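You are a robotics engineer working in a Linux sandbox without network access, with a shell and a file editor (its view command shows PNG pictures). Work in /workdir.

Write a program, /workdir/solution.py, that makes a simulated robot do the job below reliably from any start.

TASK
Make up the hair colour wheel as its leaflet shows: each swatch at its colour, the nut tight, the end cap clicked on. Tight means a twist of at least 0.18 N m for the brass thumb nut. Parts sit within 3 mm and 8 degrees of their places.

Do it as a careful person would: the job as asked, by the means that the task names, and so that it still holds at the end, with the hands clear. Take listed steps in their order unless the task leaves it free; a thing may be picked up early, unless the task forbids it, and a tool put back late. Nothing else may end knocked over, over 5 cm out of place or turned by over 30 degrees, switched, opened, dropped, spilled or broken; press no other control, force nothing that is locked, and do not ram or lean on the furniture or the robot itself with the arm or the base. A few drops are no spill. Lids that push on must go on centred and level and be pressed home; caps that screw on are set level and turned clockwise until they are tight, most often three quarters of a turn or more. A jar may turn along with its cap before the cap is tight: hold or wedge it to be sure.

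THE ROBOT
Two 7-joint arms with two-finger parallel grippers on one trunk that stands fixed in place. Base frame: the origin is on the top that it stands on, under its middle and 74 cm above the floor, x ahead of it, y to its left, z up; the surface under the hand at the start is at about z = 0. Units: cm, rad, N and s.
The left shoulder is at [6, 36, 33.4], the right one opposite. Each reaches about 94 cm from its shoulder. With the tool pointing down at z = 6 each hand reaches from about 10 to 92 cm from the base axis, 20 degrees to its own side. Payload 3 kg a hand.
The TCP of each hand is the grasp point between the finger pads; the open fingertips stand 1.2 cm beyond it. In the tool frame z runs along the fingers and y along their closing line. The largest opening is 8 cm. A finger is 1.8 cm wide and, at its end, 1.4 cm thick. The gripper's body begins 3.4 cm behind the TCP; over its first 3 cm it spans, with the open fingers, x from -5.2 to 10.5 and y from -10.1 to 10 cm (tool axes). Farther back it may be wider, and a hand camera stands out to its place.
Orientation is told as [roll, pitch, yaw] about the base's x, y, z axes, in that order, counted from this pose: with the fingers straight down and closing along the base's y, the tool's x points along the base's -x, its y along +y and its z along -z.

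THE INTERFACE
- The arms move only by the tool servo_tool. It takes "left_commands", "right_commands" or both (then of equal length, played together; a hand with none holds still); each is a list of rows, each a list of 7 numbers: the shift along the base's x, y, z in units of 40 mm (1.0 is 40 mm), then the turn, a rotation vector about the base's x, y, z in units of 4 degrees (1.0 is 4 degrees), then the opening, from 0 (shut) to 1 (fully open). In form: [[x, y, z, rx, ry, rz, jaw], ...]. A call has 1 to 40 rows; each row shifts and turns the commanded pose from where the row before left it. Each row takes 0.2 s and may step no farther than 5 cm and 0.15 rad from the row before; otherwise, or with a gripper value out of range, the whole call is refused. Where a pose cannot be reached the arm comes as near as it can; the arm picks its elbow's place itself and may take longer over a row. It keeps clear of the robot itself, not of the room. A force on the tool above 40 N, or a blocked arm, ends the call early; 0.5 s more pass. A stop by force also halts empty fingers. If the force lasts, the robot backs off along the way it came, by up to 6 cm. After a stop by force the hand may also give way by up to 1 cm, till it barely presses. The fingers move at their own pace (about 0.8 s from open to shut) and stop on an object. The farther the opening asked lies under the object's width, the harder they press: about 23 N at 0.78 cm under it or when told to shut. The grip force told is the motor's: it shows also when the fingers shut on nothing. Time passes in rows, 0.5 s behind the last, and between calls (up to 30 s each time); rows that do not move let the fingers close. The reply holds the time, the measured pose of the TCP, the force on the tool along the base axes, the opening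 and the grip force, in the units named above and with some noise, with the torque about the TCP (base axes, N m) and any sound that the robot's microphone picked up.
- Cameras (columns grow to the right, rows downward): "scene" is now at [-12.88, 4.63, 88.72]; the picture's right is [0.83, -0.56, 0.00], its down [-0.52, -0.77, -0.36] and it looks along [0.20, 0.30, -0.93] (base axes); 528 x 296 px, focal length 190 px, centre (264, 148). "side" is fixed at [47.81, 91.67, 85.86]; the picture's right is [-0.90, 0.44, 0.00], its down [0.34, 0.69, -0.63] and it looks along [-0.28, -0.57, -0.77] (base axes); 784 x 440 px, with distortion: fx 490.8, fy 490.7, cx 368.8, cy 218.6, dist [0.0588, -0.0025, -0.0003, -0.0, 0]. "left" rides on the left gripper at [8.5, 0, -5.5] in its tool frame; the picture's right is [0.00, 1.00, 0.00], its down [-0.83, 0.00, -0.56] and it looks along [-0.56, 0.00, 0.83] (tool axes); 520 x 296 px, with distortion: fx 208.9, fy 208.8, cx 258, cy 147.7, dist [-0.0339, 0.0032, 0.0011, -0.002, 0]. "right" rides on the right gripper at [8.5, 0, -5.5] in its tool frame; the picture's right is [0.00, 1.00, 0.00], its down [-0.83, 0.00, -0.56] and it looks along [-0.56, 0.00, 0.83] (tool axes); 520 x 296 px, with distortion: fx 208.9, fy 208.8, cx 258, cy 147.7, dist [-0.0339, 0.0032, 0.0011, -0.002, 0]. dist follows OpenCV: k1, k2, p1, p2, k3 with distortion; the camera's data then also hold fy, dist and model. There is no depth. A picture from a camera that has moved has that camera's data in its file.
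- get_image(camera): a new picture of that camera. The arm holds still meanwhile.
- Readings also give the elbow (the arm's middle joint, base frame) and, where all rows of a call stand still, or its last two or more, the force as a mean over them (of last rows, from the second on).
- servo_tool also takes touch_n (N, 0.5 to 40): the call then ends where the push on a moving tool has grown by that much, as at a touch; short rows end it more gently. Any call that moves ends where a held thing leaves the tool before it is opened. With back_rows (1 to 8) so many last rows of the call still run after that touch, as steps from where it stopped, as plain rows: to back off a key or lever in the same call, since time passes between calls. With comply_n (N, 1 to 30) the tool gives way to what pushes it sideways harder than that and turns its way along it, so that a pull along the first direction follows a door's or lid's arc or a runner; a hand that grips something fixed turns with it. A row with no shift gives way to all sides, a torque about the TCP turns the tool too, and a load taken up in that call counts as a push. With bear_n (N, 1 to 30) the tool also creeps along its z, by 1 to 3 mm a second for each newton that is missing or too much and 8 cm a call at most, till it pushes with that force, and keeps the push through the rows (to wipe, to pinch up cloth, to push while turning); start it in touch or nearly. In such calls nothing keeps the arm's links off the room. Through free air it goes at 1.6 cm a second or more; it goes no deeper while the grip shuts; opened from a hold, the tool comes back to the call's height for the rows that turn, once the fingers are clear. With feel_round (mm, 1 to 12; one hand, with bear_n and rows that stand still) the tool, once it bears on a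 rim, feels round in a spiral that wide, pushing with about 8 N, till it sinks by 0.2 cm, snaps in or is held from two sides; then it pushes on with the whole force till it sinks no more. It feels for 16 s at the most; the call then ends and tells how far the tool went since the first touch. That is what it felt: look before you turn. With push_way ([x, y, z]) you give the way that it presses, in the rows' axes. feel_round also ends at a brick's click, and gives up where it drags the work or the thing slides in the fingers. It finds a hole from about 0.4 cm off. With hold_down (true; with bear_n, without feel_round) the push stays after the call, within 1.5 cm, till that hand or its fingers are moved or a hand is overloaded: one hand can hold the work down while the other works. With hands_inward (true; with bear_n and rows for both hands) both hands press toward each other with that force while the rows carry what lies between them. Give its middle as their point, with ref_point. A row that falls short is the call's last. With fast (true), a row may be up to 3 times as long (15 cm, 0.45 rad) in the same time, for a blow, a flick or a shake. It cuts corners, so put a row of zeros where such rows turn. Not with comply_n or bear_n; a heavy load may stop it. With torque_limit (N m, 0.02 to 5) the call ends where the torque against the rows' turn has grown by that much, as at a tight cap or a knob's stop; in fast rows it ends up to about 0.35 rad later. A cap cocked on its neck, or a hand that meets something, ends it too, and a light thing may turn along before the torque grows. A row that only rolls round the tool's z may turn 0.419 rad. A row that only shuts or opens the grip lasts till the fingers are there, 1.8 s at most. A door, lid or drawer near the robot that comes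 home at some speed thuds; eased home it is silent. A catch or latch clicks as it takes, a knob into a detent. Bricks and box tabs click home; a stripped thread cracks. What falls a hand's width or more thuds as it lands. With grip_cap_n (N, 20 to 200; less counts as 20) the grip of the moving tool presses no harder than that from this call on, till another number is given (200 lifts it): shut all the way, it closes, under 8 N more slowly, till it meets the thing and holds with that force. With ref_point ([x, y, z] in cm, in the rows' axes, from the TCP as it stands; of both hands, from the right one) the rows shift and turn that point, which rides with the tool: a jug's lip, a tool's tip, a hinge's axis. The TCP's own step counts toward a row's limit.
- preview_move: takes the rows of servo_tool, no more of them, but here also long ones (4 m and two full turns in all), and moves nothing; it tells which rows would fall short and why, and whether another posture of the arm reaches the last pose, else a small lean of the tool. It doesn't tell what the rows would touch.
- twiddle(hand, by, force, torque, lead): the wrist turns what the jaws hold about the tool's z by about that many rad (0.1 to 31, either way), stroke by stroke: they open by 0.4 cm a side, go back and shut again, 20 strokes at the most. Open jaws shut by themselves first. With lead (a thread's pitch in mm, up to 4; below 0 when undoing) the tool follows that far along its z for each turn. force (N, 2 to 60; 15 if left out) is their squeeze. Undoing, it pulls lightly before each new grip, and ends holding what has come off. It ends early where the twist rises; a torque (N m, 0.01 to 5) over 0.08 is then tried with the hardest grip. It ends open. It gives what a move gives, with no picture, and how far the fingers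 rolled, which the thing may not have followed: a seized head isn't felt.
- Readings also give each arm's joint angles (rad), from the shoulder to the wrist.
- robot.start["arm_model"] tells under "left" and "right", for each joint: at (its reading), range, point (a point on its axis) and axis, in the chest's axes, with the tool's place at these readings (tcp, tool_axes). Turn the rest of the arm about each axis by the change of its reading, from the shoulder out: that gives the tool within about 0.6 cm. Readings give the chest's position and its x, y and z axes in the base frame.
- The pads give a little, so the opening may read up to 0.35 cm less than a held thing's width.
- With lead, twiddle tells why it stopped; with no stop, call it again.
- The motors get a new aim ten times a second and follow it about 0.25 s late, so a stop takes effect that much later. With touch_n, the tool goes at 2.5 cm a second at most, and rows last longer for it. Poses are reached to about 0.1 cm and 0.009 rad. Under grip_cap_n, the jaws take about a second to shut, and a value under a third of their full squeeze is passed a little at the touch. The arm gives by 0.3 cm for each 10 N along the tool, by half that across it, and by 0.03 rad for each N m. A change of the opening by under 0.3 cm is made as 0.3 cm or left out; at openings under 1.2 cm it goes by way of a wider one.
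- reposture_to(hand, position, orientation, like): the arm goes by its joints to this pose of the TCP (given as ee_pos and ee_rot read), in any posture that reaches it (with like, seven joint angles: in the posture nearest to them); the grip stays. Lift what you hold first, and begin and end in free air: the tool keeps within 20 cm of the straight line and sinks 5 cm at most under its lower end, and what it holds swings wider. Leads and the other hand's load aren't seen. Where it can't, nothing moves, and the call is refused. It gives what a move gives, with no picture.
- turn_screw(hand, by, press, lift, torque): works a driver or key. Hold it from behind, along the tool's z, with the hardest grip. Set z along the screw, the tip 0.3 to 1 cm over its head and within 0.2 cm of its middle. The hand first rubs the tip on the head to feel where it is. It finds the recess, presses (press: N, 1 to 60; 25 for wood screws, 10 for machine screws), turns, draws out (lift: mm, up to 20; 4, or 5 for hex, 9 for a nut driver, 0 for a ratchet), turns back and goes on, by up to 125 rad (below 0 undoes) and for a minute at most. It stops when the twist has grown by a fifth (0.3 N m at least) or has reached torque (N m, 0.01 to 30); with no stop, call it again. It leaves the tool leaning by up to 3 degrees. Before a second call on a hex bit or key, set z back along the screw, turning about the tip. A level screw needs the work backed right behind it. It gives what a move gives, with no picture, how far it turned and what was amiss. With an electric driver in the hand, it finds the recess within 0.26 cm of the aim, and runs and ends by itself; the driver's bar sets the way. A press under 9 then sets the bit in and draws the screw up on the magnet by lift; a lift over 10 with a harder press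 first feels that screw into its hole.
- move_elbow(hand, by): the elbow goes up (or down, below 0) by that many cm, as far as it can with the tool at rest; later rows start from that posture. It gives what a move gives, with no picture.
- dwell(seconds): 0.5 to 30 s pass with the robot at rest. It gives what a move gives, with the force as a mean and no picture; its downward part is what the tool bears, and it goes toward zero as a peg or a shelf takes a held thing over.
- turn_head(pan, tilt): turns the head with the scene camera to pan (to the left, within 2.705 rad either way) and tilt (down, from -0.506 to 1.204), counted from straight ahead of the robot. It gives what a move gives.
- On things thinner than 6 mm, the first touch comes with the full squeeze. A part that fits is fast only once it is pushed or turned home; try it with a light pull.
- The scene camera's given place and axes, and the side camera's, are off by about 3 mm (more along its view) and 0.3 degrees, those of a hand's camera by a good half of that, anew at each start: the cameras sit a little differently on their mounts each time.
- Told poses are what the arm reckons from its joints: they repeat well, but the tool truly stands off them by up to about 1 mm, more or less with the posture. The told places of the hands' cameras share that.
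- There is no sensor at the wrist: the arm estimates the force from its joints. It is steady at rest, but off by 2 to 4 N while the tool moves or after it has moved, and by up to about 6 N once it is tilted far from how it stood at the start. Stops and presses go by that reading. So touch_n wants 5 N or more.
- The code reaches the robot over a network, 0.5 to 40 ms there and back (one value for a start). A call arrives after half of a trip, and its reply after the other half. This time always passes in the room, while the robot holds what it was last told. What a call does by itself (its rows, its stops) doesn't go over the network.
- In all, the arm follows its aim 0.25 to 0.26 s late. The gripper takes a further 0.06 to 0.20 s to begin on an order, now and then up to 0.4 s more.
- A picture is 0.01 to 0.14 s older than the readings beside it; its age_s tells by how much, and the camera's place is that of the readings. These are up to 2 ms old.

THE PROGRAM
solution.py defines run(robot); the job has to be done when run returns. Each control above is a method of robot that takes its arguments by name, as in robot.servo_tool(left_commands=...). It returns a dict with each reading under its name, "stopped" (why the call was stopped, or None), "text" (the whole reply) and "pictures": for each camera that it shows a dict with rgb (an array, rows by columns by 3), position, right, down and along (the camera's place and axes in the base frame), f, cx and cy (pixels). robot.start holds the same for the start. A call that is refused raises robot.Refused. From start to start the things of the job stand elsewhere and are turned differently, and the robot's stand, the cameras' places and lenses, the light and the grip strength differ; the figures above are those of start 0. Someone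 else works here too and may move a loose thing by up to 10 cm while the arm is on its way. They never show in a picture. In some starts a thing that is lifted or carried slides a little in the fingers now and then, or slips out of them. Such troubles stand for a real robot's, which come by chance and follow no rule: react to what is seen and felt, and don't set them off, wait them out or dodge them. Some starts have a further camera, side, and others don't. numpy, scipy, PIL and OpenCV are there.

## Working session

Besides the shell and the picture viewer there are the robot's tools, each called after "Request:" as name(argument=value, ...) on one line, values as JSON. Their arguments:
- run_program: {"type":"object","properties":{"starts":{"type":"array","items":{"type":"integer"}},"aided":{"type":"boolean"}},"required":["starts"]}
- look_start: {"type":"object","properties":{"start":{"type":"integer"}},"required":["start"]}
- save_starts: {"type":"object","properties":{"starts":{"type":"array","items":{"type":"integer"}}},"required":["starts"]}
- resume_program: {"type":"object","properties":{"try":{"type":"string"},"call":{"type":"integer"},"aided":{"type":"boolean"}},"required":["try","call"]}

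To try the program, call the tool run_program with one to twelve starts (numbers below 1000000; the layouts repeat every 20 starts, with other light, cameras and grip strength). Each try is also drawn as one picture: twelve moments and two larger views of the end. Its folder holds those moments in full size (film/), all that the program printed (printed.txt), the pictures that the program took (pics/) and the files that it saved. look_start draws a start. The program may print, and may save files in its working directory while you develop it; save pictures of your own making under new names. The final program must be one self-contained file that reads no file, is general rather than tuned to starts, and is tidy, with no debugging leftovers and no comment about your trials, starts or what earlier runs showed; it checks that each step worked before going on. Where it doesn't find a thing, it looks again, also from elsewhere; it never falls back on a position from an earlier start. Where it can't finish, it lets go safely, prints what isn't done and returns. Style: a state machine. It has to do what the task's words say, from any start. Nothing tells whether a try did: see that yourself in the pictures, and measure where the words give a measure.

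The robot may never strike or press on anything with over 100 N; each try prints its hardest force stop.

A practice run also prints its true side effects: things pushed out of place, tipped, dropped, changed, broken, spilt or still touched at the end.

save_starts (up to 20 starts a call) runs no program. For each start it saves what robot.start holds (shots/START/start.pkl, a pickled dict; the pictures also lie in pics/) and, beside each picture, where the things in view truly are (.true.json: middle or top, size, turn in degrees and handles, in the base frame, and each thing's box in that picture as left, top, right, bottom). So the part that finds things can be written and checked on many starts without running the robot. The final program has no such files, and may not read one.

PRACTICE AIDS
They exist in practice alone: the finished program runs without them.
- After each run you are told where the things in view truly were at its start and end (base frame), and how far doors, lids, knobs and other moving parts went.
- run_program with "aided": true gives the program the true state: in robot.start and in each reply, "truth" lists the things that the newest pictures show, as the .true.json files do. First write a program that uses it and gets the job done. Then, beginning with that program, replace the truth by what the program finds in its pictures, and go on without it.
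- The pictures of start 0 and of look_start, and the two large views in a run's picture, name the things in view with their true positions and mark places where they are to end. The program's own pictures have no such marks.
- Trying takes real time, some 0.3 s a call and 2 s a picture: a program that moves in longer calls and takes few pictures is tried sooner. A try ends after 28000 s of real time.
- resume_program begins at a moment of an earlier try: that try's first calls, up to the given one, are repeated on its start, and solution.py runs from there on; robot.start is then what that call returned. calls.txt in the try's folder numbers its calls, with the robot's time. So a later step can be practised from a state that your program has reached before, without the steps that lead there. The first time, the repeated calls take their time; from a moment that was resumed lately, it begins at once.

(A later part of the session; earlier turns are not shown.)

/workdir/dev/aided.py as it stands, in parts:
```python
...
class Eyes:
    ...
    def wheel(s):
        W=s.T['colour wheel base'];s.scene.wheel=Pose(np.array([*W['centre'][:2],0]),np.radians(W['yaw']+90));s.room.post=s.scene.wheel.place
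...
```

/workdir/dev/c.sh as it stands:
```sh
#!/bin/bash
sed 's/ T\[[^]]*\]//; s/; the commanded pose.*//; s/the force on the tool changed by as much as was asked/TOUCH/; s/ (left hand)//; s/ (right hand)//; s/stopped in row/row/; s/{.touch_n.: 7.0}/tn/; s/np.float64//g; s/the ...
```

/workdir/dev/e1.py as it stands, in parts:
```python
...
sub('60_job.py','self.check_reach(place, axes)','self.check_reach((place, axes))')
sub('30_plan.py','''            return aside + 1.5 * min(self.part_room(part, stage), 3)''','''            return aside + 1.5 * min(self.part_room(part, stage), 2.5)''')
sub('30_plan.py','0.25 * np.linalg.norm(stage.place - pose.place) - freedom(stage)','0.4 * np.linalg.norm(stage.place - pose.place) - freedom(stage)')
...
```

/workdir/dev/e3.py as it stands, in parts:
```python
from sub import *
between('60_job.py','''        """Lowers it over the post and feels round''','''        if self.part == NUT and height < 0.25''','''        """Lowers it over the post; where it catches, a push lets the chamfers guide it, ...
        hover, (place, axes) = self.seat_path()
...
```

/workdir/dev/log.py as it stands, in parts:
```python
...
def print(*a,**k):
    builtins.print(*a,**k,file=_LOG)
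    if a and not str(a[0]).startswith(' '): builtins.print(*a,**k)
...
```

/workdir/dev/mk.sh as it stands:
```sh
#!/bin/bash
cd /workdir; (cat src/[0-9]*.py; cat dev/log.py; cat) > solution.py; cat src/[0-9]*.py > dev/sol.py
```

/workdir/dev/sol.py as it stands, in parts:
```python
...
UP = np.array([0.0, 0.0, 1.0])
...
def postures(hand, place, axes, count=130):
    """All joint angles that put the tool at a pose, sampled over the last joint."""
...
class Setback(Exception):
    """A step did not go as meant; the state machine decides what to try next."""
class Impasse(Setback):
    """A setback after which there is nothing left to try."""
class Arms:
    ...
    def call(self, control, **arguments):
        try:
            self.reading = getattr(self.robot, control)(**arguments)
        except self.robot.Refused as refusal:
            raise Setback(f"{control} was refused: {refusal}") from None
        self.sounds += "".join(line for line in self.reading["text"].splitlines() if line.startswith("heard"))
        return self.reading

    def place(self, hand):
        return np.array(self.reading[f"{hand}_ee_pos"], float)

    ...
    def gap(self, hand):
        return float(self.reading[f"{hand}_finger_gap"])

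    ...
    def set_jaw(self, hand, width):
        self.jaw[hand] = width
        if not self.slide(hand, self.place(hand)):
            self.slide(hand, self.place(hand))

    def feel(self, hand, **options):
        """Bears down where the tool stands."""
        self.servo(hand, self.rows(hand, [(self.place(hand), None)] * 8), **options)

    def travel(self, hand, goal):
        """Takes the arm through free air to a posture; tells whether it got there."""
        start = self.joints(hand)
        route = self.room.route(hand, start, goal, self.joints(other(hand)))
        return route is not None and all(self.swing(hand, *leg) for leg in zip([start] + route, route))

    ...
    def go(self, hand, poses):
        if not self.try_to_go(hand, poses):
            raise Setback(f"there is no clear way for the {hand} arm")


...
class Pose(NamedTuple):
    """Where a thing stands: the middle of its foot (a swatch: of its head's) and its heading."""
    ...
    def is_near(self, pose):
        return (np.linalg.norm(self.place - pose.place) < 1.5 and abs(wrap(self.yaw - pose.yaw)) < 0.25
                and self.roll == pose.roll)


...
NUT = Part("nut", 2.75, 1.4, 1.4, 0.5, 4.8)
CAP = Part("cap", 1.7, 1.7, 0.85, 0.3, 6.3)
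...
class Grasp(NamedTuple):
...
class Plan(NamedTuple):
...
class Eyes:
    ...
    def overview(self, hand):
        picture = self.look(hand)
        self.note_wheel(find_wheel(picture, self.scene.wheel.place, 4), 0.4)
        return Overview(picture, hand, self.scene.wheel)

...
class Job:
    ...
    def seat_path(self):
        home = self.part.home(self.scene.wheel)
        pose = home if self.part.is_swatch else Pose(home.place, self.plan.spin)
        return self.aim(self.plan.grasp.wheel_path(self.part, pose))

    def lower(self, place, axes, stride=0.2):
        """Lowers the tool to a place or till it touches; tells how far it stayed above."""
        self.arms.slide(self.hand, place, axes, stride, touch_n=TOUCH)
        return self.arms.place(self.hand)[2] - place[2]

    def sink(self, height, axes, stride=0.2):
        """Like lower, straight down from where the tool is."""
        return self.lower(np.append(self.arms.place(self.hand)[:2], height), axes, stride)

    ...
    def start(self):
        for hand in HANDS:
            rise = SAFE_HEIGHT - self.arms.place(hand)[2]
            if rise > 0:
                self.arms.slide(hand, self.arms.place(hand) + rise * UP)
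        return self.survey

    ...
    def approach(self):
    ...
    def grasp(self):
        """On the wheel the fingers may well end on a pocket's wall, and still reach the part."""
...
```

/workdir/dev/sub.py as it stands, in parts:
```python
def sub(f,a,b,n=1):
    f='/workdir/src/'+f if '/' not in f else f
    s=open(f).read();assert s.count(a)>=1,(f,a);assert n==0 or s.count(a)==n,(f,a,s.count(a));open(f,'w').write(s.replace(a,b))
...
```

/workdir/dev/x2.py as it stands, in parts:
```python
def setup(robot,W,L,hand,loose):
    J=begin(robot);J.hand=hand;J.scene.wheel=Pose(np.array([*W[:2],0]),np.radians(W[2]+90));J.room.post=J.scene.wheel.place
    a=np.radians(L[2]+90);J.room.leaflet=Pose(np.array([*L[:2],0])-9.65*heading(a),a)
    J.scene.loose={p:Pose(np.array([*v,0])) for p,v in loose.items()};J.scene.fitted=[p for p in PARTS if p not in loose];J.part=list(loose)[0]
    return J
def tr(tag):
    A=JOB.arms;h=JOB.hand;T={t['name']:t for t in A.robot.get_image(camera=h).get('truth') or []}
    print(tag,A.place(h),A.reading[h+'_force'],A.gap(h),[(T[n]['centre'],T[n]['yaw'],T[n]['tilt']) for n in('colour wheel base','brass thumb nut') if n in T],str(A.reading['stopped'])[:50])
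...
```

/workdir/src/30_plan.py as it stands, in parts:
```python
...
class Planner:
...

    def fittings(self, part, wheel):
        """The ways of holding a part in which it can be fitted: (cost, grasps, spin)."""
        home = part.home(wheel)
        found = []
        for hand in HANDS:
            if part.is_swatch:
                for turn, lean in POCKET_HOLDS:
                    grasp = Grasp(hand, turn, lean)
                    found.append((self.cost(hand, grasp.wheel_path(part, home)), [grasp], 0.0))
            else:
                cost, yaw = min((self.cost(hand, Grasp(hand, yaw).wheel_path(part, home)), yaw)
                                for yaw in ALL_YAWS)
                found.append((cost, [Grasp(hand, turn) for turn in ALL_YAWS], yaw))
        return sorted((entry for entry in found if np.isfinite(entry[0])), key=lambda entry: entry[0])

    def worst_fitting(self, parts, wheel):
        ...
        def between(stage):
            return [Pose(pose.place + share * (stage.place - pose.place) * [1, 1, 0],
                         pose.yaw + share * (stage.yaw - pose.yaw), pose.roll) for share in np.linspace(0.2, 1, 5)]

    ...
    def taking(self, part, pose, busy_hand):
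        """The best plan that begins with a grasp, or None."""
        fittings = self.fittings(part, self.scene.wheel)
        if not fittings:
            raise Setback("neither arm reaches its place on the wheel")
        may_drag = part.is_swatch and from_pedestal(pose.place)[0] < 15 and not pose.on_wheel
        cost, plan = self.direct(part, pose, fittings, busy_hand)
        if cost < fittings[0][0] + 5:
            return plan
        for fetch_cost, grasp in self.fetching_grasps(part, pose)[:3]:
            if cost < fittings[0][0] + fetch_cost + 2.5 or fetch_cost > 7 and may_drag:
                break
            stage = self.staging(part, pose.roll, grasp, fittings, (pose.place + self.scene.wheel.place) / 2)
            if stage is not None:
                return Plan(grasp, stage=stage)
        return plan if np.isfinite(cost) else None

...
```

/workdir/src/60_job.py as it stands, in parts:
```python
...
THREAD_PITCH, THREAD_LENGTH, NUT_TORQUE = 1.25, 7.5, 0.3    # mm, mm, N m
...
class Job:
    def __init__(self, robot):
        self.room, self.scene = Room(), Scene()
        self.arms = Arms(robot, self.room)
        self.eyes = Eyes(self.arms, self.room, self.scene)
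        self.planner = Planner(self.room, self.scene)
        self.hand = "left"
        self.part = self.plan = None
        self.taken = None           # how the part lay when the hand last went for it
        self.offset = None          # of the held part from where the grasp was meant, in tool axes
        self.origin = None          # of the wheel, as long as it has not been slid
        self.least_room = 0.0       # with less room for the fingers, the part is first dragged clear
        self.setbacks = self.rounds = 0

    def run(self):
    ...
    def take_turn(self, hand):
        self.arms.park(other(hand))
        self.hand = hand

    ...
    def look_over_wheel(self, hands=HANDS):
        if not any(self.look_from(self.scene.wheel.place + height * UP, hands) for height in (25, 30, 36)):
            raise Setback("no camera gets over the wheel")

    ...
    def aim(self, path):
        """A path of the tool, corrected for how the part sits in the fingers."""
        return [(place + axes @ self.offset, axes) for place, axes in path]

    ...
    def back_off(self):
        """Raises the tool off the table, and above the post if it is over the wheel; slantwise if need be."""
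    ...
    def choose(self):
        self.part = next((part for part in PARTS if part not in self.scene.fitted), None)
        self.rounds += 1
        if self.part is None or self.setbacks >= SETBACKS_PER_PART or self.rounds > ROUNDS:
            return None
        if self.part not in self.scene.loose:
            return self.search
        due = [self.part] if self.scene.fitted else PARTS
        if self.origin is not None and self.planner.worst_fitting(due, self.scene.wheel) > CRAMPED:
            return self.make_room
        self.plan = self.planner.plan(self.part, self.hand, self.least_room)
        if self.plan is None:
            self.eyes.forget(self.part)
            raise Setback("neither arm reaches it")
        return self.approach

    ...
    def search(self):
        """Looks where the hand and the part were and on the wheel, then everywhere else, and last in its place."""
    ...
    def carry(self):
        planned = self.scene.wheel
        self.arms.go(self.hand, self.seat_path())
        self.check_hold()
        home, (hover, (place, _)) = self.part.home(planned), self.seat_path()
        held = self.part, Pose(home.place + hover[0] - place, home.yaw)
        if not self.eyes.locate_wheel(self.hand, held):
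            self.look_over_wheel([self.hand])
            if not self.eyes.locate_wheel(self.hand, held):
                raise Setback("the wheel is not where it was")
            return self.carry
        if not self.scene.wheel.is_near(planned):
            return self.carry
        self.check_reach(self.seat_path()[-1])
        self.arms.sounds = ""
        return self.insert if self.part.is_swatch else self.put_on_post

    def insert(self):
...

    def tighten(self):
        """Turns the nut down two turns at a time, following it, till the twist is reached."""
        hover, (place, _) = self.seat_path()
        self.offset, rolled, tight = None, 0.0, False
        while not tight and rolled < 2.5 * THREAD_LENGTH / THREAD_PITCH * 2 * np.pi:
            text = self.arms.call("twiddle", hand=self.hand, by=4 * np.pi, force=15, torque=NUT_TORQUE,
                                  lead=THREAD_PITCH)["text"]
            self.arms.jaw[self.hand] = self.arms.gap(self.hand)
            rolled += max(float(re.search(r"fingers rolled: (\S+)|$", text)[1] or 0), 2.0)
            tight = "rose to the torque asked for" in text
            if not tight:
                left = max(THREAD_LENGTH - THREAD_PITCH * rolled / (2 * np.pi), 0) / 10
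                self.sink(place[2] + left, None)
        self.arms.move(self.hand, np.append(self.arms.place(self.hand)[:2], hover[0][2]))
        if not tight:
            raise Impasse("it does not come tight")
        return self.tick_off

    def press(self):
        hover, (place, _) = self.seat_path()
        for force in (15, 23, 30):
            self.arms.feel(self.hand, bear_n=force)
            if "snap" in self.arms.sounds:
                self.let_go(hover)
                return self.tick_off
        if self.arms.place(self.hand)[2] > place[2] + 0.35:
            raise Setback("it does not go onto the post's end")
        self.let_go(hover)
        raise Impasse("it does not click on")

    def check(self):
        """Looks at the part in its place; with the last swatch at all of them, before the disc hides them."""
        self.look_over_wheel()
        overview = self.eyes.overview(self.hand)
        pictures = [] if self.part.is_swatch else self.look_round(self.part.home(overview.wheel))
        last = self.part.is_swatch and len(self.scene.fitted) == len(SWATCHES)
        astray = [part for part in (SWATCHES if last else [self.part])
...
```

Request:
resume_program(try="042_start201", call=333, aided=true)

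```text
start 201: the program ran to its end; ended at 728 s after 36 calls; force stops 2, the hardest at 40 N; side effects: none; picture: runs/044_start201/film.png
truly, at the start (base frame, cm): colour wheel base middle [34.9, 37.2, 3.6], turned -88.0 degrees; black hair swatch middle [7.1, 23.0, 0.8], turned -8.0 degrees; brown hair swatch middle [41.9, 56.0, 0.8], turned -31.0 degrees; red hair swatch middle [40.4, 13.7, 0.8], turned 97.0 degrees; orange hair swatch middle [16.2, 44.7, 0.8], turned 138.0 degrees; gold hair swatch middle [10.0, 1.7, 0.8], turned 36.0 degrees; white hair swatch middle [5.2, 64.3, 0.8], turned 13.0 degrees; grey hair swatch middle [20.3, 17.4, 0.8], turned -73.0 degrees; blue hair swatch middle [34.1, 60.5, 0.8], turned -125.0 degrees; green hair swatch middle [19.6, 71.9, 0.8], turned 55.0 degrees; purple hair swatch middle [29.6, 15.7, 0.8], turned 156.0 degrees; spacer sleeve middle [10.4, 66.5, 0.8], turned 152.0 degrees; clamp disc middle [43.4, -7.4, 0.8], turned 146.0 degrees; brass thumb nut middle [19.5, 6.9, 0.7], turned -150.0 degrees; pink end cap middle [40.0, 81.0, 0.9], turned 63.0 degrees; wheel leaflet middle [59.4, 35.5, 13.3], turned -90.0 degrees
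truly, at the end (base frame, cm): colour wheel base middle [34.9, 37.2, 3.6], turned -88.0 degrees; black hair swatch middle [42.6, 37.4, 2.4], turned -88.0 degrees; brown hair swatch middle [41.3, 32.9, 2.4], turned -124.0 degrees; red hair swatch middle [37.5, 29.9, 2.4], turned -161.0 degrees; orange hair swatch middle [32.7, 29.8, 2.4], turned 164.0 degrees; gold hair swatch middle [28.8, 32.5, 2.4], turned 128.0 degrees; white hair swatch middle [27.1, 36.9, 2.4], turned 92.0 degrees; grey hair swatch middle [28.5, 41.5, 2.4], turned 56.0 degrees; blue hair swatch middle [32.2, 44.4, 2.4], turned 20.0 degrees; green hair swatch middle [37.0, 44.6, 2.4], turned -16.0 degrees; purple hair swatch middle [41.0, 41.9, 2.4], turned -52.0 degrees; clamp disc middle [34.9, 37.1, 4.0], turned -26.0 degrees; brass thumb nut middle [34.9, 37.2, 5.5], turned 107.0 degrees; pink end cap middle [40.0, 81.0, 0.9], turned 63.0 degrees; wheel leaflet middle [59.4, 35.5, 13.3], turned -90.0 degrees
hover [34.93 37.23  9.67] [2.5, -1.6, 0.1] 2.57 [([34.9, 37.1, 3.6], -88.0, 0), ([34.9, 37.5, 8.7], 129.0, 0)] None
servo['bear_n'] [34.96 37.24  8.85] [0.7, -0.7, 10.1] 2.53 [([34.9, 37.1, 3.6], -88.0, 0), ([34.9, 37.5, 7.9], 123.0, 2)] None
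servo['bear_n', 'feel_round'] [34.97 36.86  7.2 ] [0.1, 0.5, 0.0] 2.53 [([34.9, 37.1, 3.6], -88.0, 0), ([34.9, 37.1, 6.2], 123.0, 0)] stopped in row 8 (left hand): it sank and bears ag
twidd[] [34.93 37.16  6.91] [1.5, 0.0, 0.7] 3.96 [([34.9, 37.1, 3.6], -88.0, 0), ([34.9, 37.1, 6.0], 122.0, 0)] None
twidd[] [34.92 37.17  6.74] [0.4, 0.1, 0.6] 3.96 [([34.9, 37.1, 3.6], -88.0, 0), ([34.9, 37.1, 5.7], 122.0, 0)] None
twidd[] [34.92 37.3   6.59] [1.0, 1.2, 1.7] 3.96 [([34.9, 37.2, 3.6], -88.0, 0), ([34.9, 37.2, 5.5], 121.0, 0)] None
twidd[] [34.91 37.29  6.39] [-0.2, -0.1, -1.6] 3.96 [([34.9, 37.2, 3.6], -88.0, 0), ([34.9, 37.2, 5.5], 107.0, 0)] the twist at the wrist rose to the torque asked fo
```

```bash
cd /workdir; sed -n "10,34p" runs/042_start202/log.txt | dev/c.sh "" 150 | grep -A6 "pic.*wheel" | head -8; grep "^  #57[12] " runs/042_start209/log.txt | cut -c1-250; cd dev; cat > x3.py <<'EOF'
def run(robot):
    J=setup(robot,(31.0,-14.5,-90),(59.3,-5.5,-91),'right',{NUT:(12.4,-54.8),CAP:(26.3,13.3)});A=J.arms
    J.start();J.plan=Plan(Grasp('right',np.radians(140)),-1.393-np.radians(140));J.approach();J.grasp()
    hov=J.seat_path()[0];q=postures('right',*hov,600);q=q[np.argmin(abs(q-[-1.1,-0.2,2.0,2.9,0.9,0.2,1.5]).max(1))];print('q',q.round(2),A.travel('right',q));tr('hover')
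    J.scene.wheel=Pose(np.array([30.72,-14.46,0]),J.scene.wheel.yaw);hover,(place,axes)=J.seat_path()
    J.lower(hover[0]-.4*UP,axes);J.sink(place[2],axes);tr('touch')
    A.feel('right',bear_n=8,feel_round=3);tr('feel');print(A.reading['text'][-400:])
    for k in range(5):
        A.call('twiddle',hand='right',by=2.5,force=15,torque=.3,lead=1.25);A.jaw['right']=A.gap('right');tr('tw')
EOF
(cat watch.py x2.py x3.py) | ./mk.sh
```

```text
  #27 pic left wheel sleeve
  #28 t68.8 servo l tn p[25.86,40.81,6.06] r[0.002,0.002,2.447] F[-0.5,1.5,0.0] g3.04 
  #29 t69.9 servo l  p[25.85,40.77,6.18] r[0.0,0.002,2.445] F[-2.2,-1.2,1.5] g0.75 
  #30 t72.7 servo l  p[28.81,41.58,6.17] r[0.0,-0.002,2.442] F[-6.0,-3.3,5.3] g0.75 
  #31 t74.0 servo l  p[28.81,41.58,6.16] r[-0.002,-0.004,2.442] F[-0.4,0.2,0.8] g2.75 
  #32 t74.9 servo l  p[29.17,41.47,8.72] r[0.002,0.0,2.44] F[-0.3,0.4,0.6] g2.75 
  #33 pic left wheel sleeve
  #34 t76.7 servo l  p[29.19,41.47,8.8] r[0.003,0.002,2.442] F[-1.2,-0.3,1.5] g3.45 
  #571 t942.4 servo r {'touch_n': 7.0} p[30.72,-14.46,9.32] r[-0.002,-0.002,-1.4] F[-3.0,-1.3,-0.7] T[0.2,-0.31,-0.02] g2.69 q[-0.6,-0.2,1.5,2.9,0.7,0.3,1.6] 
  #572 t943.8 servo r {'touch_n': 7.0} p[30.78,-14.48,8.92] r[0.002,0.007,-1.4] F[-1.2,0.9,1.1] T[-0.13,-0.15,-0.03] g2.69 q[-0.7,-0.2,1.6,2.9,0.8,0.3,1.6] stopped in row 4 (right hand): the force on the tool changed by as much as was asked; the comm
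```

Request:
run_program(starts=[209], aided=true)

```text
start 209: the program ran to its end; ended at 134 s after 35 calls; force stops 0; side effects: none; picture: runs/045_start209/film.png
truly, at the start (base frame, cm): colour wheel base middle [31.0, -14.5, 3.6], turned -90.0 degrees; black hair swatch middle [25.1, -34.9, 0.8], turned -76.0 degrees; brown hair swatch middle [41.4, 7.3, 0.8], turned 116.0 degrees; red hair swatch middle [36.5, -41.4, 0.8], turned -104.0 degrees; orange hair swatch middle [5.6, -11.0, 0.8], turned -19.0 degrees; gold hair swatch middle [18.9, -42.9, 0.8], turned -47.0 degrees; white hair swatch middle [18.3, 12.2, 0.8], turned -170.0 degrees; grey hair swatch middle [10.2, -21.5, 0.8], turned 70.0 degrees; blue hair swatch middle [25.5, 6.4, 0.8], turned -49.0 degrees; green hair swatch middle [42.9, 14.7, 0.8], turned -115.0 degrees; purple hair swatch middle [42.0, -32.4, 0.8], turned 13.0 degrees; spacer sleeve middle [18.3, 28.0, 0.8], turned 98.0 degrees; clamp disc middle [45.2, -56.4, 0.8], turned -44.0 degrees; brass thumb nut middle [12.4, -54.8, 0.7], turned -44.0 degrees; pink end cap middle [26.3, 13.3, 0.9], turned 180.0 degrees; wheel leaflet middle [59.3, -5.5, 13.3], turned -91.0 degrees
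truly, at the end (base frame, cm): colour wheel base middle [30.9, -14.5, 3.6], turned -90.0 degrees; black hair swatch middle [25.1, -34.9, 0.8], turned -76.0 degrees; brown hair swatch middle [41.4, 7.3, 0.8], turned 116.0 degrees; red hair swatch middle [36.5, -41.4, 0.8], turned -104.0 degrees; orange hair swatch middle [5.6, -11.0, 0.8], turned -19.0 degrees; gold hair swatch middle [18.9, -42.9, 0.8], turned -47.0 degrees; white hair swatch middle [18.3, 12.2, 0.8], turned -170.0 degrees; grey hair swatch middle [10.2, -21.5, 0.8], turned 70.0 degrees; blue hair swatch middle [25.5, 6.4, 0.8], turned -49.0 degrees; green hair swatch middle [42.9, 14.7, 0.8], turned -115.0 degrees; purple hair swatch middle [42.0, -32.4, 0.8], turned 13.0 degrees; spacer sleeve middle [18.3, 28.0, 0.8], turned 98.0 degrees; clamp disc middle [45.2, -56.4, 0.8], turned -44.0 degrees; brass thumb nut middle [30.9, -14.5, 6.0], turned 84.0 degrees; pink end cap middle [26.3, 13.3, 0.9], turned 180.0 degrees; wheel leaflet middle [59.3, -5.5, 13.3], turned -91.0 degrees
q [-0.62 -0.51  1.61  2.85  1.12  0.57  1.34] True
hover [ 30.96 -14.47   9.71] [-0.9, -1.6, -1.0] 2.65 [([31.0, -14.5, 3.6], -90.0, 0), ([31.0, -14.6, 8.7], 88.0, 0)] None
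touch [ 30.75 -14.42   8.96] [-2.0, -1.8, 0.3] 2.65 [([31.0, -14.5, 3.6], -90.0, 0), ([30.8, -14.5, 7.9], 88.0, 0)] stopped in row 4 (right hand): the force on the to
feel [ 30.86 -14.38   7.26] [-1.3, -1.4, -0.5] 2.54 [([30.9, -14.5, 3.6], -90.0, 0), ([30.9, -14.5, 6.2], 77.0, 0)] stopped in row 8 (right hand): it sank and bears a
, 0.496, 1.274]
right_elbow: [0.6, -18.41, 60.4]
right joints allow a turn about the tool's z of: [0.873, -5.76]
the right tool went since the first touch: [0.12, 0.05, -1.71]
chest position: [0.0, -0.01, 33.4]
chest axes: [[1.0, 0.0, 0.0], [0.0, 1.0, 0.0], [0.0, 0.0, 1.0]]
stopped in row 8 (right hand): it sank and bears again, or is held from two sides; the commanded pose is now the measured one
tw [ 30.85 -14.51   7.27] [-0.7, -2.0, 0.4] 3.98 [([30.9, -14.5, 3.6], -90.0, 0), ([30.9, -14.5, 6.2], -67.0, 0)] None
tw [ 30.86 -14.43   7.23] [-0.2, -0.3, -0.8] 4.21 [([30.9, -14.5, 3.6], -90.0, 0), ([30.9, -14.5, 6.1], 149.0, 0)] None
tw [ 30.88 -14.49   7.1 ] [-1.5, -1.1, -0.2] 4.25 [([30.9, -14.5, 3.6], -90.0, 0), ([30.9, -14.5, 6.1], 6.0, 0)] None
tw [ 30.82 -14.47   7.03] [-1.3, -1.6, 0.8] 4.33 [([30.9, -14.5, 3.6], -90.0, 0), ([30.9, -14.5, 6.0], -132.0, 0)] None
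tw [ 30.83 -14.46   6.98] [-1.2, -2.6, -2.5] 4.25 [([30.9, -14.5, 3.6], -90.0, 0), ([30.9, -14.5, 6.0], 84.0, 0)] None
```

```bash
cd /workdir; for d in 201 206; do grep -B3 -A1 "passed its limit" runs/042_start$d/log.txt | dev/c.sh "" 400 | sed 's/ r\[[^]]*\]//; s/ t[0-9.]* / /'| cut -c1-190; echo; done; for s in "204 red: it does not go" "219 gold: it does not go" "219 grey: it has slid" "209 grey: it has slid"; do d=${s%% *}; n=$(grep -n "${s#* }" runs/042_start$d/log.txt | head -1 | cut -d: -f1); m=$(head -$n runs/042_start$d/log.txt | grep -n "PLAN" | tail -1 | cut -d: -f1); echo "== $s"; sed -n "$m,${n}p" runs/042_start$d/log.txt | grep -v repos | dev/c.sh "" 400 | sed 's/ r\[[^]]*\]//; s/ t[0-9.]* / /'| cut -c1-110 | head -19; done
```

```text
  #94 servo l tn p[41.21,37.28,4.42] F[1.3,-0.8,-1.1] g1.41 
  #95 servo l tn p[41.22,37.33,3.81] F[1.3,-0.2,-1.1] g1.41 row 11: TOUCH
  #96 servo l {'touch_n': 10} p[40.86,37.38,3.76] F[3.1,-0.3,-1.0] g1.41 
  #97 servo l tn p[40.85,37.34,3.49] F[1.6,-0.2,-1.5] g1.41 row 5: LIMIT 40 N (the readings are from after the stop)
  #98 servo l  p[40.84,37.34,3.49] F[-0.1,-0.2,-0.9] g2.11 
--
  #276 servo l tn p[36.6,42.97,4.43] F[-0.4,0.0,0.4] g1.41 
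  #277 servo l tn p[36.69,43.03,3.79] F[-1.3,-0.7,0.4] g1.41 row 9: TOUCH
  #278 servo l {'touch_n': 10} p[36.53,42.6,3.78] F[-0.5,0.6,-1.0] g1.41 
  #279 servo l tn p[36.52,42.57,3.52] F[-0.5,2.1,-0.2] g1.41 row 5: LIMIT 40 N (the readings are from after the stop)
  #280 servo l  p[36.52,42.57,3.52] F[-0.1,1.7,-0.4] g2.09 

  #204 servo r tn p[21.51,12.29,4.34] F[0.8,0.2,0.2] g1.41 
  #205 servo r tn p[21.53,12.23,3.72] F[-0.1,-0.1,0.0] g1.41 row 9: TOUCH
  #206 servo r {'touch_n': 10} p[21.63,12.56,3.68] F[-1.2,-5.9,0.1] g1.41 
  #207 servo r tn p[21.63,12.56,3.44] F[-1.7,-1.7,0.8] g1.41 row 5: LIMIT 40 N (the readings are from after the stop)
  #208 servo r  p[21.64,12.56,3.44] F[-1.3,-0.8,0.6] g2.1 

== 204 red: it does not go
     PLAN red left [0. 0. 0.] direct None room 6.59
  #121 pic left hover red
     SEE 121 red n1 r0 [41.3  9.4  0. ] f0.66
  #123 servo l tn p[41.71,9.37,3.45] F[-1.1,-1.9,1.2] g2.68 
  #124 servo l tn p[41.71,9.39,1.76] F[-1.0,-1.3,2.6] g2.68 
  #125 servo l  p[41.74,9.4,1.65] F[0.1,-2.6,2.0] g1.41 
  #126 servo l  p[41.67,9.47,7.87] F[-1.4,-2.3,1.4] g1.41 
  #131 pic left wheel red
  #133 servo l tn p[34.17,26.8,4.25] F[0.8,-1.8,2.8] g1.41 
  #134 servo l tn p[34.15,26.91,3.57] F[-0.2,-1.1,2.8] g1.41 row 10: TOUCH
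  #135 servo l {'touch_n': 10} p[34.06,27.22,3.58] F[0.1,-4.5,2.3] g1.41 
  #136 servo l tn p[34.07,27.2,3.52] F[0.4,-6.8,1.1] g1.41 row 4: TOUCH
  #137 servo l  p[33.99,27.32,3.96] F[-1.8,-1.5,1.5] g1.41 
  #138 servo l tn p[34.4,26.98,4.31] F[-1.2,-0.3,1.7] g1.41 
  #139 servo l tn p[34.43,26.95,3.86] F[-0.3,-0.9,3.2] g1.41 row 8: TOUCH
  #140 servo l {'touch_n': 10} p[34.26,27.44,3.88] F[-0.1,-0.9,0.7] g1.41 
  #141 servo l tn p[34.26,27.43,3.88] F[0.3,-1.5,2.2] g1.41 row 4: TOUCH
  #142 servo l  p[34.26,27.43,4.34] F[-0.1,-2.0,1.7] g1.41 
  #143 servo l tn p[33.96,26.8,4.23] F[-1.3,-0.9,2.0] g1.41 
== 219 gold: it does not go
     PLAN gold left [180.   0.   0.] direct None room 2.96
  #201 pic left hover gold
     SEE 201 gold n1 r0 [17.6  1.8  0. ] f0.62
  #203 servo l tn p[17.98,1.89,3.35] F[-1.2,-0.4,1.8] g2.67 
  #204 servo l tn p[18.04,1.9,1.85] F[1.2,0.1,1.2] g2.67 
  #205 servo l  p[18.03,1.9,1.86] F[1.6,0.0,1.4] g1.43 
  #206 servo l  p[17.92,1.84,7.79] F[0.6,-0.9,-1.5] g1.43 
  #213 pic left wheel gold
  #215 servo l tn p[27.87,31.52,4.49] F[0.1,-0.4,0.9] g1.43 
  #216 servo l tn p[27.88,31.53,3.94] F[0.4,-0.5,1.9] g1.43 row 9: TOUCH
  #217 servo l {'touch_n': 10} p[28.18,31.67,3.99] F[-3.7,-2.8,3.4] g1.43 
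  #218 servo l tn p[28.15,31.67,3.94] F[-2.9,-2.6,3.2] g1.43 row 3: TOUCH
  #219 servo l  p[28.41,31.72,4.4] F[1.0,-0.3,1.0] g1.43 
  #220 servo l tn p[27.98,31.4,4.52] F[1.5,0.2,0.6] g1.43 
  #221 servo l tn p[28.03,31.31,4.21] F[0.4,-0.8,1.8] g1.43 row 7: TOUCH
  #222 servo l {'touch_n': 10} p[28.4,31.66,4.21] F[0.1,-0.4,1.0] g1.43 
  #223 servo l tn p[28.41,31.63,4.21] F[0.2,-1.3,2.0] g1.43 row 3: TOUCH
  #224 servo l  p[28.38,31.63,4.74] F[1.4,0.4,1.2] g1.43 
  #225 servo l tn p[27.78,31.73,4.45] F[1.5,1.5,0.5] g1.43 
== 219 grey: it has slid
     PLAN grey right [  0. -18.   0.] direct None room 3.69
  #344 pic right hover grey
     SEE 344 grey n1 r0 [26.1 14.4  0. ] f0.48
  #346 servo r tn p[25.97,13.93,3.65] F[-0.7,1.0,1.4] g2.7 
  #347 servo r tn p[26.15,14.46,2.02] F[0.1,-0.5,0.7] g2.7 
  #348 servo r  p[26.15,14.5,2.03] F[0.0,-0.2,0.9] g1.43 
  #349 servo r  p[25.75,12.69,7.74] F[-0.8,0.0,-0.6] g1.43 
  #352 pic right wheel grey
  #354 servo r tn p[28.3,38.69,4.65] F[0.0,-1.4,1.6] g1.43 
  #355 servo r tn p[28.33,38.74,4.16] F[-0.3,-1.0,2.5] g1.43 row 10: TOUCH
  #356 servo r {'touch_n': 10} p[28.63,38.43,4.2] F[-0.4,2.0,1.1] g1.43 
  #357 servo r tn p[28.63,38.48,4.17] F[-3.2,-0.1,1.9] g1.43 row 6: TOUCH
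  #358 servo r  p[28.74,38.32,4.59] F[-0.8,-1.5,0.0] g1.43 
  #359 servo r tn p[28.2,38.6,4.69] F[0.3,-1.7,0.3] g1.43 
  #360 servo r tn p[28.22,38.6,4.41] F[0.0,-1.5,1.7] g1.43 row 7: TOUCH
  #361 servo r {'touch_n': 10} p[28.53,38.29,4.44] F[-1.0,-0.3,1.8] g1.43 
  #362 servo r tn p[28.62,38.28,4.44] F[-0.4,-0.5,2.0] g1.43 row 5: TOUCH
grey: it has slid in the fingers
== 209 grey: it has slid
     PLAN grey left [180. -18.   0.] direct None room 3.53
  #340 pic left hover grey
     SEE 340 grey n1 r0 [ 23.1 -35.4   0. ] f0.42
  #342 servo l tn p[24.24,-34.99,3.64] F[1.5,1.6,0.2] g2.73 
  #343 servo l tn p[23.76,-35.27,2.06] F[0.9,2.3,-0.7] g2.73 
  #344 servo l  p[23.74,-35.28,2.08] F[0.7,2.3,-0.2] g1.4 
  #345 servo l  p[25.56,-34.74,7.75] F[0.3,1.9,-1.2] g1.4 
  #348 pic left wheel grey
  #350 servo l tn p[25.67,-10.71,4.69] F[-0.6,0.8,-0.9] g1.4 
  #351 servo l tn p[25.73,-10.73,4.31] F[0.1,1.3,-0.6] g1.4 row 8: TOUCH
  #352 servo l {'touch_n': 10} p[26.04,-10.85,4.34] F[-4.3,4.7,1.7] g1.4 
  #353 servo l tn p[26.07,-10.84,4.37] F[-2.2,2.4,2.2] g1.4 row 4: TOUCH
  #354 servo l  p[26.17,-10.97,4.84] F[0.5,1.1,-1.5] g1.4 
  #355 servo l tn p[25.69,-10.85,4.73] F[-0.2,1.0,-1.7] g1.4 
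  #356 servo l tn p[25.74,-10.78,4.3] F[-1.0,2.0,-0.2] g1.4 row 6: TOUCH
  #357 servo l {'touch_n': 10} p[25.95,-10.93,4.23] F[-0.5,7.9,0.1] g1.4 
  #358 servo l tn p[25.93,-10.91,4.15] F[-0.4,0.8,-0.8] g1.4 row 5: TOUCH
  #359 servo l  p[25.91,-10.94,4.68] F[-1.2,1.1,-1.6] g1.4 
  #360 servo l tn p[25.98,-10.48,4.66] F[0.1,0.8,-1.4] g1.4 
```

```bash
cd /workdir/dev; cat > e4.py <<'EOF'
from sub import *
between('60_job.py','    def tighten(self)','    def press(self)','''    def tighten(self):
        """Turns the nut down by two turns, or till the twist is reached."""
        self.offset = None
        reply = self.arms.call("twiddle", hand=self.hand, by=4 * np.pi, force=15, torque=NUT_TORQUE, lead=THREAD_PITCH)
        self.arms.jaw[self.hand] = self.arms.gap(self.hand)
        self.turns += max(float(re.search(r"fingers rolled: (\\S+)|$", reply["text"])[1] or 0) / (2 * np.pi), 0.1)
        if "rose to the torque asked for" in reply["text"]:
            self.back_off()
            self.look_over_wheel()
            self.eyes.before = self.eyes.overview(self.hand)
            return self.tick_off
        if self.turns > 4 * THREAD_LENGTH / THREAD_PITCH:
            raise Impasse("it does not come tight")
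        if self.arms.gap(self.hand) < NUT.width + 0.5 or "limit" in (reply["stopped"] or ""):
            self.room.dead_ends.append((self.hand, *self.seat_path()[-1]))
            raise Setback("the fingers lost their hold on it")
        return self.follow_nut

    def follow_nut(self):
        still_to_go = max(THREAD_LENGTH - THREAD_PITCH * self.turns, 0) / 10
        if self.sink(self.seat_path()[-1][0][2] + still_to_go, None) > 0.8:
            raise Setback("the fingers met something on their way down")
        return self.tighten

    def return_to_nut(self):
        """Brings open fingers back over a nut that is on its thread, and so must not be lifted."""
        self.look_over_wheel()
        self.eyes.overview(self.hand)
        _, grasps, spin = self.planner.fittings(NUT, self.scene.wheel, needed=True)[0]
        self.plan = Plan(grasps[0], spin)
        self.take_turn(grasps[0].hand)
        self.arms.set_jaw(self.hand, NUT.width + 1.5)
        self.arms.go(self.hand, self.seat_path())
        return self.follow_nut

''')
sub('60_job.py','''        if self.part not in self.scene.loose:
            return self.search
        due''','''        if self.part == NUT and self.turns:
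            return self.return_to_nut
        if self.part not in self.scene.loose:
            return self.search
        due''')
sub('60_job.py','''        self.setbacks = self.rounds = 0
''','''        self.turns = 0.0            # that the fingers have given the nut
        self.setbacks = self.rounds = 0
''')
sub('60_job.py','return [(place + axes @ self.offset, axes) for place, axes in path]','return path if self.offset is None else [(place + axes @ self.offset, axes) for place, axes in path]')
sub('30_plan.py','''    def fittings(self, part, wheel):
''','''    def fittings(self, part, wheel, needed=False):
''')
sub('30_plan.py','''        return sorted((entry for entry in found if np.isfinite(entry[0])), key=lambda entry: entry[0])
''','''        found = sorted((entry for entry in found if np.isfinite(entry[0])), key=lambda entry: entry[0])
        if needed and not found:
            raise Setback("neither arm reaches its place on the wheel")
        return found
''')
sub('30_plan.py','''        fittings = self.fittings(part, self.scene.wheel)
        if not fittings:
            raise Setback("neither arm reaches its place on the wheel")
''','''        fittings = self.fittings(part, self.scene.wheel, needed=True)
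''')
sub('60_job.py','''        if not self.scene.wheel.is_near(planned):
            return self.carry
''','''        if not self.scene.wheel.is_near(planned):
            return self.carry
        earlier, wheel = self.eyes.before.wheel, self.scene.wheel
        if not self.part.is_swatch and np.linalg.norm(earlier.place - wheel.place) < 0.4:
            self.scene.wheel = Pose((earlier.place + wheel.place) / 2, wheel.yaw)   # little of it shows from here
''')
EOF
python3 e4.py; ./mk.sh < watch.py; python3 -c "import sol"; grep -h "twidd" ../runs/042*/log.txt | grep -o "g[0-9.]* \|stopped.*" | sort | uniq -c | sort -rn | cut -c1-200 | head -30; cat s2.py; timeout 500 python3 s2.py | tail -20
```

```text
     27 g0.0 
     26 stopped: the jaws are shut,and hold nothing
      8 g3.96 
      7 stopped: the twist at the wrist rose to the torque asked for
      5 g3.95 
      3 g4.25 
      2 g4.26 
      2 g4.22 
      2 g4.05 
      2 g3.98 
      1 stopped: the grip shut on nothing
      1 stopped: the force on the tool passed its limit at 40 N (the readings are from after the stop); the commanded pose is now the measured one | fingers rolled: 1.222 | strokes: 2
      1 stopped: the force on the tool passed its limit at 40 N (the readings are from after the stop); the commanded pose is now the measured one | fingers rolled: 0.541 | strokes: 1
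      1 g4.24 
      1 g4.15 
      1 g4.07 
      1 g4.06 
      1 g4.03 
      1 g4.0 
      1 g3.97 
      1 g2.57 
      1 g2.07 
from vis import *
# swatch seat test statistics
R=[]
for f,t in index('03[2-9]*'):
    if t.split()[0] not in('check','over-check','over-search','over-survey'): continue
    P=cal(f)
    if 'colour wheel base' not in P.T: continue
    Wt=twheel(P)
    if np.linalg.norm((P.origin-Wt.place)[:2])>4 or P.origin[2]<22: continue
    fit,W=find_wheel(P,Wt.place,3)
    for p in SWATCHES:
        T=P.T.get(tname(p.name));h=p.home(W)
        there=bool(T) and np.linalg.norm(tpose(p,T).place-p.home(Wt).place)<.3
        if there and tname('disc') in P.T and P.T[tname('disc')]['centre'][2]>3: continue
        s=refine([P],p,h);R.append((p.name,there,fitness([P],p,s),np.linalg.norm(s.place-h.place),abs(wrap(s.yaw-h.yaw)),*abs(number_offset(P,p,h)),sits_at([P],p,h),f[-26:]))
for p in SWATCHES:
    for th in(1,0):
        A=np.array([r[2:8] for r in R if r[0]==p.name and r[1]==th],float)
        print(p.name,th,len(A),'fit',np.percentile(A[:,0],[0,5,50,100]).round(2),'max',A[:,1:5].max(0).round(2) if th else '','pass',A[:,5].sum())
for r in [r for r in R if r[1]!=r[7] or r[1] and r[2]<.36][:30]: print(r[0],r[1],np.round(r[2:7],2),r[-1],r[-2])
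blue 1 35 fit [0.7  0.7  0.71 0.72] max [0.18 0.02 0.08 0.07] pass 35.0
blue 0 55 fit [-0.05 -0.04  0.04  0.1 ] max  pass 0.0
green 1 22 fit [0.7  0.7  0.71 0.72] max [0.17 0.04 0.05 0.08] pass 22.0
green 0 68 fit [-0.03 -0.02  0.04  0.1 ] max  pass 0.0
purple 1 15 fit [0.18 0.18 0.2  0.7 ] max [0.23 0.12 0.07 0.06] pass 1.0
purple 0 75 fit [-0.12 -0.11 -0.03  0.11] max  pass 0.0
purple True [0.2  0.18 0.01 0.07 0.04] /runs/039_start2/p0732.pkl False
purple True [0.19 0.15 0.04 0.07 0.05] /runs/039_start2/p0755.pkl False
purple True [0.19 0.14 0.05 0.05 0.04] /runs/039_start2/p0803.pkl False
purple True [0.19 0.18 0.   0.06 0.03] /runs/039_start2/p0821.pkl False
purple True [0.18 0.14 0.03 0.06 0.06] /runs/039_start2/p0845.pkl False
purple True [0.2  0.23 0.01 0.06 0.06] /runs/039_start2/p0863.pkl False
purple True [0.2  0.15 0.01 0.06 0.04] /runs/039_start2/p0881.pkl False
purple True [0.2  0.18 0.06 0.06 0.04] /runs/039_start2/p0901.pkl False
purple True [0.2  0.19 0.04 0.06 0.05] /runs/039_start2/p0920.pkl False
purple True [0.2  0.17 0.01 0.06 0.06] /runs/039_start2/p0939.pkl False
purple True [0.2  0.17 0.07 0.06 0.05] /runs/039_start2/p0957.pkl False
purple True [0.2  0.13 0.01 0.05 0.01] /runs/039_start2/p0975.pkl False
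purple True [0.18 0.13 0.12 0.07 0.  ] /runs/039_start2/p0994.pkl False
purple True [0.19 0.13 0.02 0.07 0.01] /runs/039_start2/p1012.pkl False
```

```bash
cd /workdir/dev; timeout 500 python3 s2.py | grep "^black\|^grey\|^white" | head -12; grep -h SITS ../runs/042*/log.txt | awk '{print $3,$NF}' | sort -k1,1 -k2,2n | awk '{a[$1]=a[$1]" "$2} END{for(k in a) print k,a[k]}' | cut -c1-110 | grep "black\|grey\|white\|disc\|brown"
```

```text
black 1 79 fit [0.46 0.51 0.56 0.64] max [0.35 0.08 0.12 0.08] pass 79.0
black 0 11 fit [-0.19 -0.18 -0.07 -0.  ] max  pass 0.0
white 1 51 fit [0.49 0.51 0.52 0.58] max [0.16 0.01 0.12 0.12] pass 51.0
white 0 39 fit [0.07 0.09 0.15 0.28] max  pass 0.0
grey 1 47 fit [0.45 0.46 0.5  0.54] max [0.36 0.09 0.06 0.06] pass 47.0
grey 0 43 fit [-0.06 -0.05  0.14  0.22] max  pass 0.0
brown  0.5 0.51 0.53 0.54 0.54 0.54 0.55 0.55 0.55 0.56 0.56 0.56 0.57 0.57 0.59 0.59
grey  0.19 0.21 0.21 0.44 0.45 0.46 0.47 0.47 0.47 0.49 0.49 0.49 0.5 0.5 0.52 0.52 0.52 0.52 0.53
white  0.47 0.48 0.5 0.52 0.54 0.54 0.55 0.55 0.55 0.55 0.56 0.56 0.57 0.57 0.58 0.59
disc  0.43 0.44 0.44 0.45 0.45 0.45 0.47 0.47
black  0.17 0.4 0.45 0.53 0.54 0.56 0.57 0.57 0.58 0.58 0.6 0.6 0.6 0.61 0.62 0.63 0.65
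```

```bash
cd /workdir/dev; cat > x4.py <<'EOF'
def run(robot):
    J=setup(robot,(34.95,37.2,-88),(59.4,35.5,-90),'left',{NUT:(19.55,6.9),CAP:(40,81)})
    J.start=lambda:(J.look_over_wheel(),setattr(J.eyes,'before',J.eyes.overview(J.hand)),J.choose)[-1]
    f=J.follow_nut;n=[0]
    def follow():
        n[0]+=1
        if n[0] in(1,4):
            J.room.dead_ends.append((J.hand,*J.seat_path()[-1]));raise Setback('INJECTED')
        return f()
    J.follow_nut=follow;J.run();tr('end')
EOF
(cat watch.py x2.py x4.py) | ./mk.sh
```

```text
(no output)
```

Request:
resume_program(try="042_start201", call=333, aided=true)

```text
start 201: the program ran to its end; ended at 818 s after 94 calls; force stops 1, the hardest at 51 N; side effects: none; picture: runs/046_start201/film.png
truly, at the start (base frame, cm): colour wheel base middle [34.9, 37.2, 3.6], turned -88.0 degrees; black hair swatch middle [7.1, 23.0, 0.8], turned -8.0 degrees; brown hair swatch middle [41.9, 56.0, 0.8], turned -31.0 degrees; red hair swatch middle [40.4, 13.7, 0.8], turned 97.0 degrees; orange hair swatch middle [16.2, 44.7, 0.8], turned 138.0 degrees; gold hair swatch middle [10.0, 1.7, 0.8], turned 36.0 degrees; white hair swatch middle [5.2, 64.3, 0.8], turned 13.0 degrees; grey hair swatch middle [20.3, 17.4, 0.8], turned -73.0 degrees; blue hair swatch middle [34.1, 60.5, 0.8], turned -125.0 degrees; green hair swatch middle [19.6, 71.9, 0.8], turned 55.0 degrees; purple hair swatch middle [29.6, 15.7, 0.8], turned 156.0 degrees; spacer sleeve middle [10.4, 66.5, 0.8], turned 152.0 degrees; clamp disc middle [43.4, -7.4, 0.8], turned 146.0 degrees; brass thumb nut middle [19.5, 6.9, 0.7], turned -150.0 degrees; pink end cap middle [40.0, 81.0, 0.9], turned 63.0 degrees;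 wheel leaflet middle [59.4, 35.5, 13.3], turned -90.0 degrees
truly, at the end (base frame, cm): colour wheel base middle [33.9, 36.9, 3.6], turned -105.0 degrees; black hair swatch middle [41.4, 34.8, 2.4], turned -106.0 degrees; brown hair swatch middle [38.7, 30.9, 2.4], turned -142.0 degrees; red hair swatch middle [34.2, 29.2, 2.4], turned -180.0 degrees; orange hair swatch middle [29.6, 30.5, 2.4], turned 146.0 degrees; gold hair swatch middle [26.7, 34.3, 2.4], turned 110.0 degrees; white hair swatch middle [26.4, 39.0, 2.4], turned 74.0 degrees; grey hair swatch middle [29.1, 42.9, 2.4], turned 39.0 degrees; blue hair swatch middle [33.6, 44.6, 2.4], turned 3.0 degrees; green hair swatch middle [38.1, 43.3, 2.4], turned -33.0 degrees; purple hair swatch middle [41.1, 39.6, 2.4], turned -70.0 degrees; clamp disc middle [34.0, 36.9, 4.0], turned -43.0 degrees; brass thumb nut middle [33.9, 36.9, 5.5], turned -152.0 degrees
nut: INJECTED
nut: the fingers lost their hold on it
nut: INJECTED
Done: the wheel is made up.
end [ 4.66 80.67 42.44] [1.3, 0.6, -0.4] 2.51 [([33.9, 36.9, 3.6], -105.0, 0), ([33.9, 36.9, 5.5], -152.0, 0)] None
```

```bash
cd /workdir; grep -A40 -m1 "twidd" runs/046_start201/log.txt | grep -v "TRUE\|REFUSED" | dev/c.sh "" 400 | sed 's/{.by[^}]*}//; s/ t[0-9.]* / /'| cut -c1-150 | head -32; cd dev; ./mk.sh < watch.py
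```

```text
  #22 twidd l  p[34.96,37.12,6.98] r[-0.002,0.005,0.686] F[2.0,0.4,-1.0] g3.96 fingers rolled: 12.566 | strokes: 5
nut: INJECTED
  #24 servo l  p[34.96,37.15,9.97] r[-0.003,0.006,0.688] F[0.7,-0.2,-0.3] g3.96 
  #25 repos l  p[42.91,50.55,18.23] r[0.306,0.365,-1.945] F[-0.3,-0.6,0.7] g3.96 dq 0.04 
  #26 repos l  p[34.98,42.03,16.18] r[0.003,0.487,1.571] F[3.0,1.2,-2.7] g3.96 dq 0.03 
  #27 servo l  p[34.99,42.03,16.18] r[0.003,0.487,1.571] F[2.9,1.2,-2.8] g7.94 
  #28 pic left over-return_to_nut nut
  #29 servo l  p[34.99,42.03,16.17] r[0.003,0.487,1.571] F[2.9,1.2,-2.8] g4.25 
  #30 repos l  p[35.01,37.14,9.7] r[-0.002,-0.002,1.397] F[-0.3,0.4,-0.9] g4.25 dq 0.05 
  #31 servo l tn p[35.0,37.14,7.07] r[-0.003,-0.002,1.397] F[1.1,-0.8,0.4] g4.25 
  #32 twidd l  p[34.56,36.7,6.57] r[0.002,-0.023,2.899] F[0.0,0.1,-1.5] g2.75 stopped: LIMIT 51 N (the readings are from after the stop)
nut: the fingers lost their hold on it
  #33 preview left hand would fall short: row 1, 3 (row 1: joint 4, 7 at its end (1 is at the shoulder); short by 0.6 cm and 0.0 rad; another posture 
  #34 preview left hand would fall short: row 1 (row 1: joint 4, 7 at its end (1 is at the shoulder); short by 0.8 cm and 0.0 rad; another posture of 
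  #35 preview left hand would fall short: row 1, 2 (row 1: joint 4, 7 at its end (1 is at the shoulder); short by 0.7 cm and 0.0 rad; another posture 
  #36 preview left hand would fall short: row 1, 2, 3, 4 (row 1: joint 4, 7 at its end (1 is at the shoulder); short by 0.8 cm and 0.0 rad; another po
  #37 preview left hand would fall short: row 1, 2, 3, 4 (row 1: joint 4, 7 at its end (1 is at the shoulder); short by 0.8 cm and 0.0 rad; another po
  #38 preview left hand would fall short: row 1, 2, 3, 4 (row 1: joint 4, 7 at its end (1 is at the shoulder); short by 0.8 cm and 0.0 rad; another po
  #39 preview left hand would fall short: row 1, 2 (row 1: joint 4, 7 at its end (1 is at the shoulder); short by 0.7 cm and 0.0 rad; another posture 
  #41 servo l  p[39.5,36.72,10.0] r[0.004,-0.025,2.899] F[1.8,0.0,-0.7] g2.75 
  #42 repos l  p[39.92,41.63,15.63] r[0.016,-0.085,-0.712] F[3.2,1.1,-1.0] g2.75 dq 0.05 
  #43 repos l  p[35.0,42.06,16.12] r[-0.003,0.491,1.569] F[2.5,0.6,-1.2] g2.75 dq 0.02 
  #44 servo l  p[35.0,42.03,16.11] r[-0.003,0.491,1.569] F[2.6,0.9,-1.2] g7.94 
  #45 pic left over-return_to_nut nut
  #46 servo l  p[35.05,42.11,16.16] r[-0.003,0.491,1.569] F[2.7,0.9,-1.1] g4.25 
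  #47 repos l  p[38.66,25.83,12.49] r[-0.29,-0.05,0.925] F[0.5,1.3,-1.4] g4.25 dq 0.05 
  #48 repos l  p[33.96,36.92,9.7] r[0.0,-0.002,2.794] F[1.1,-0.9,-0.7] g4.25 dq 0.04 
  #49 servo l tn p[33.97,36.91,6.88] r[0.002,-0.002,2.791] F[2.7,0.1,-0.7] g4.25 
  #50 twidd l  p[33.95,36.85,6.68] r[0.0,0.007,-0.358] F[0.4,1.0,1.5] g4.22 fingers rolled: 12.566 | strokes: 5
nut: INJECTED
  #52 servo l  p[33.92,36.83,10.0] r[0.002,0.005,-0.358] F[0.3,1.0,-0.9] g4.22 
  #53 repos l  p[44.75,33.27,14.8] r[0.018,-0.38,0.01] F[-0.6,1.9,1.2] g4.22 dq 0.04 
```

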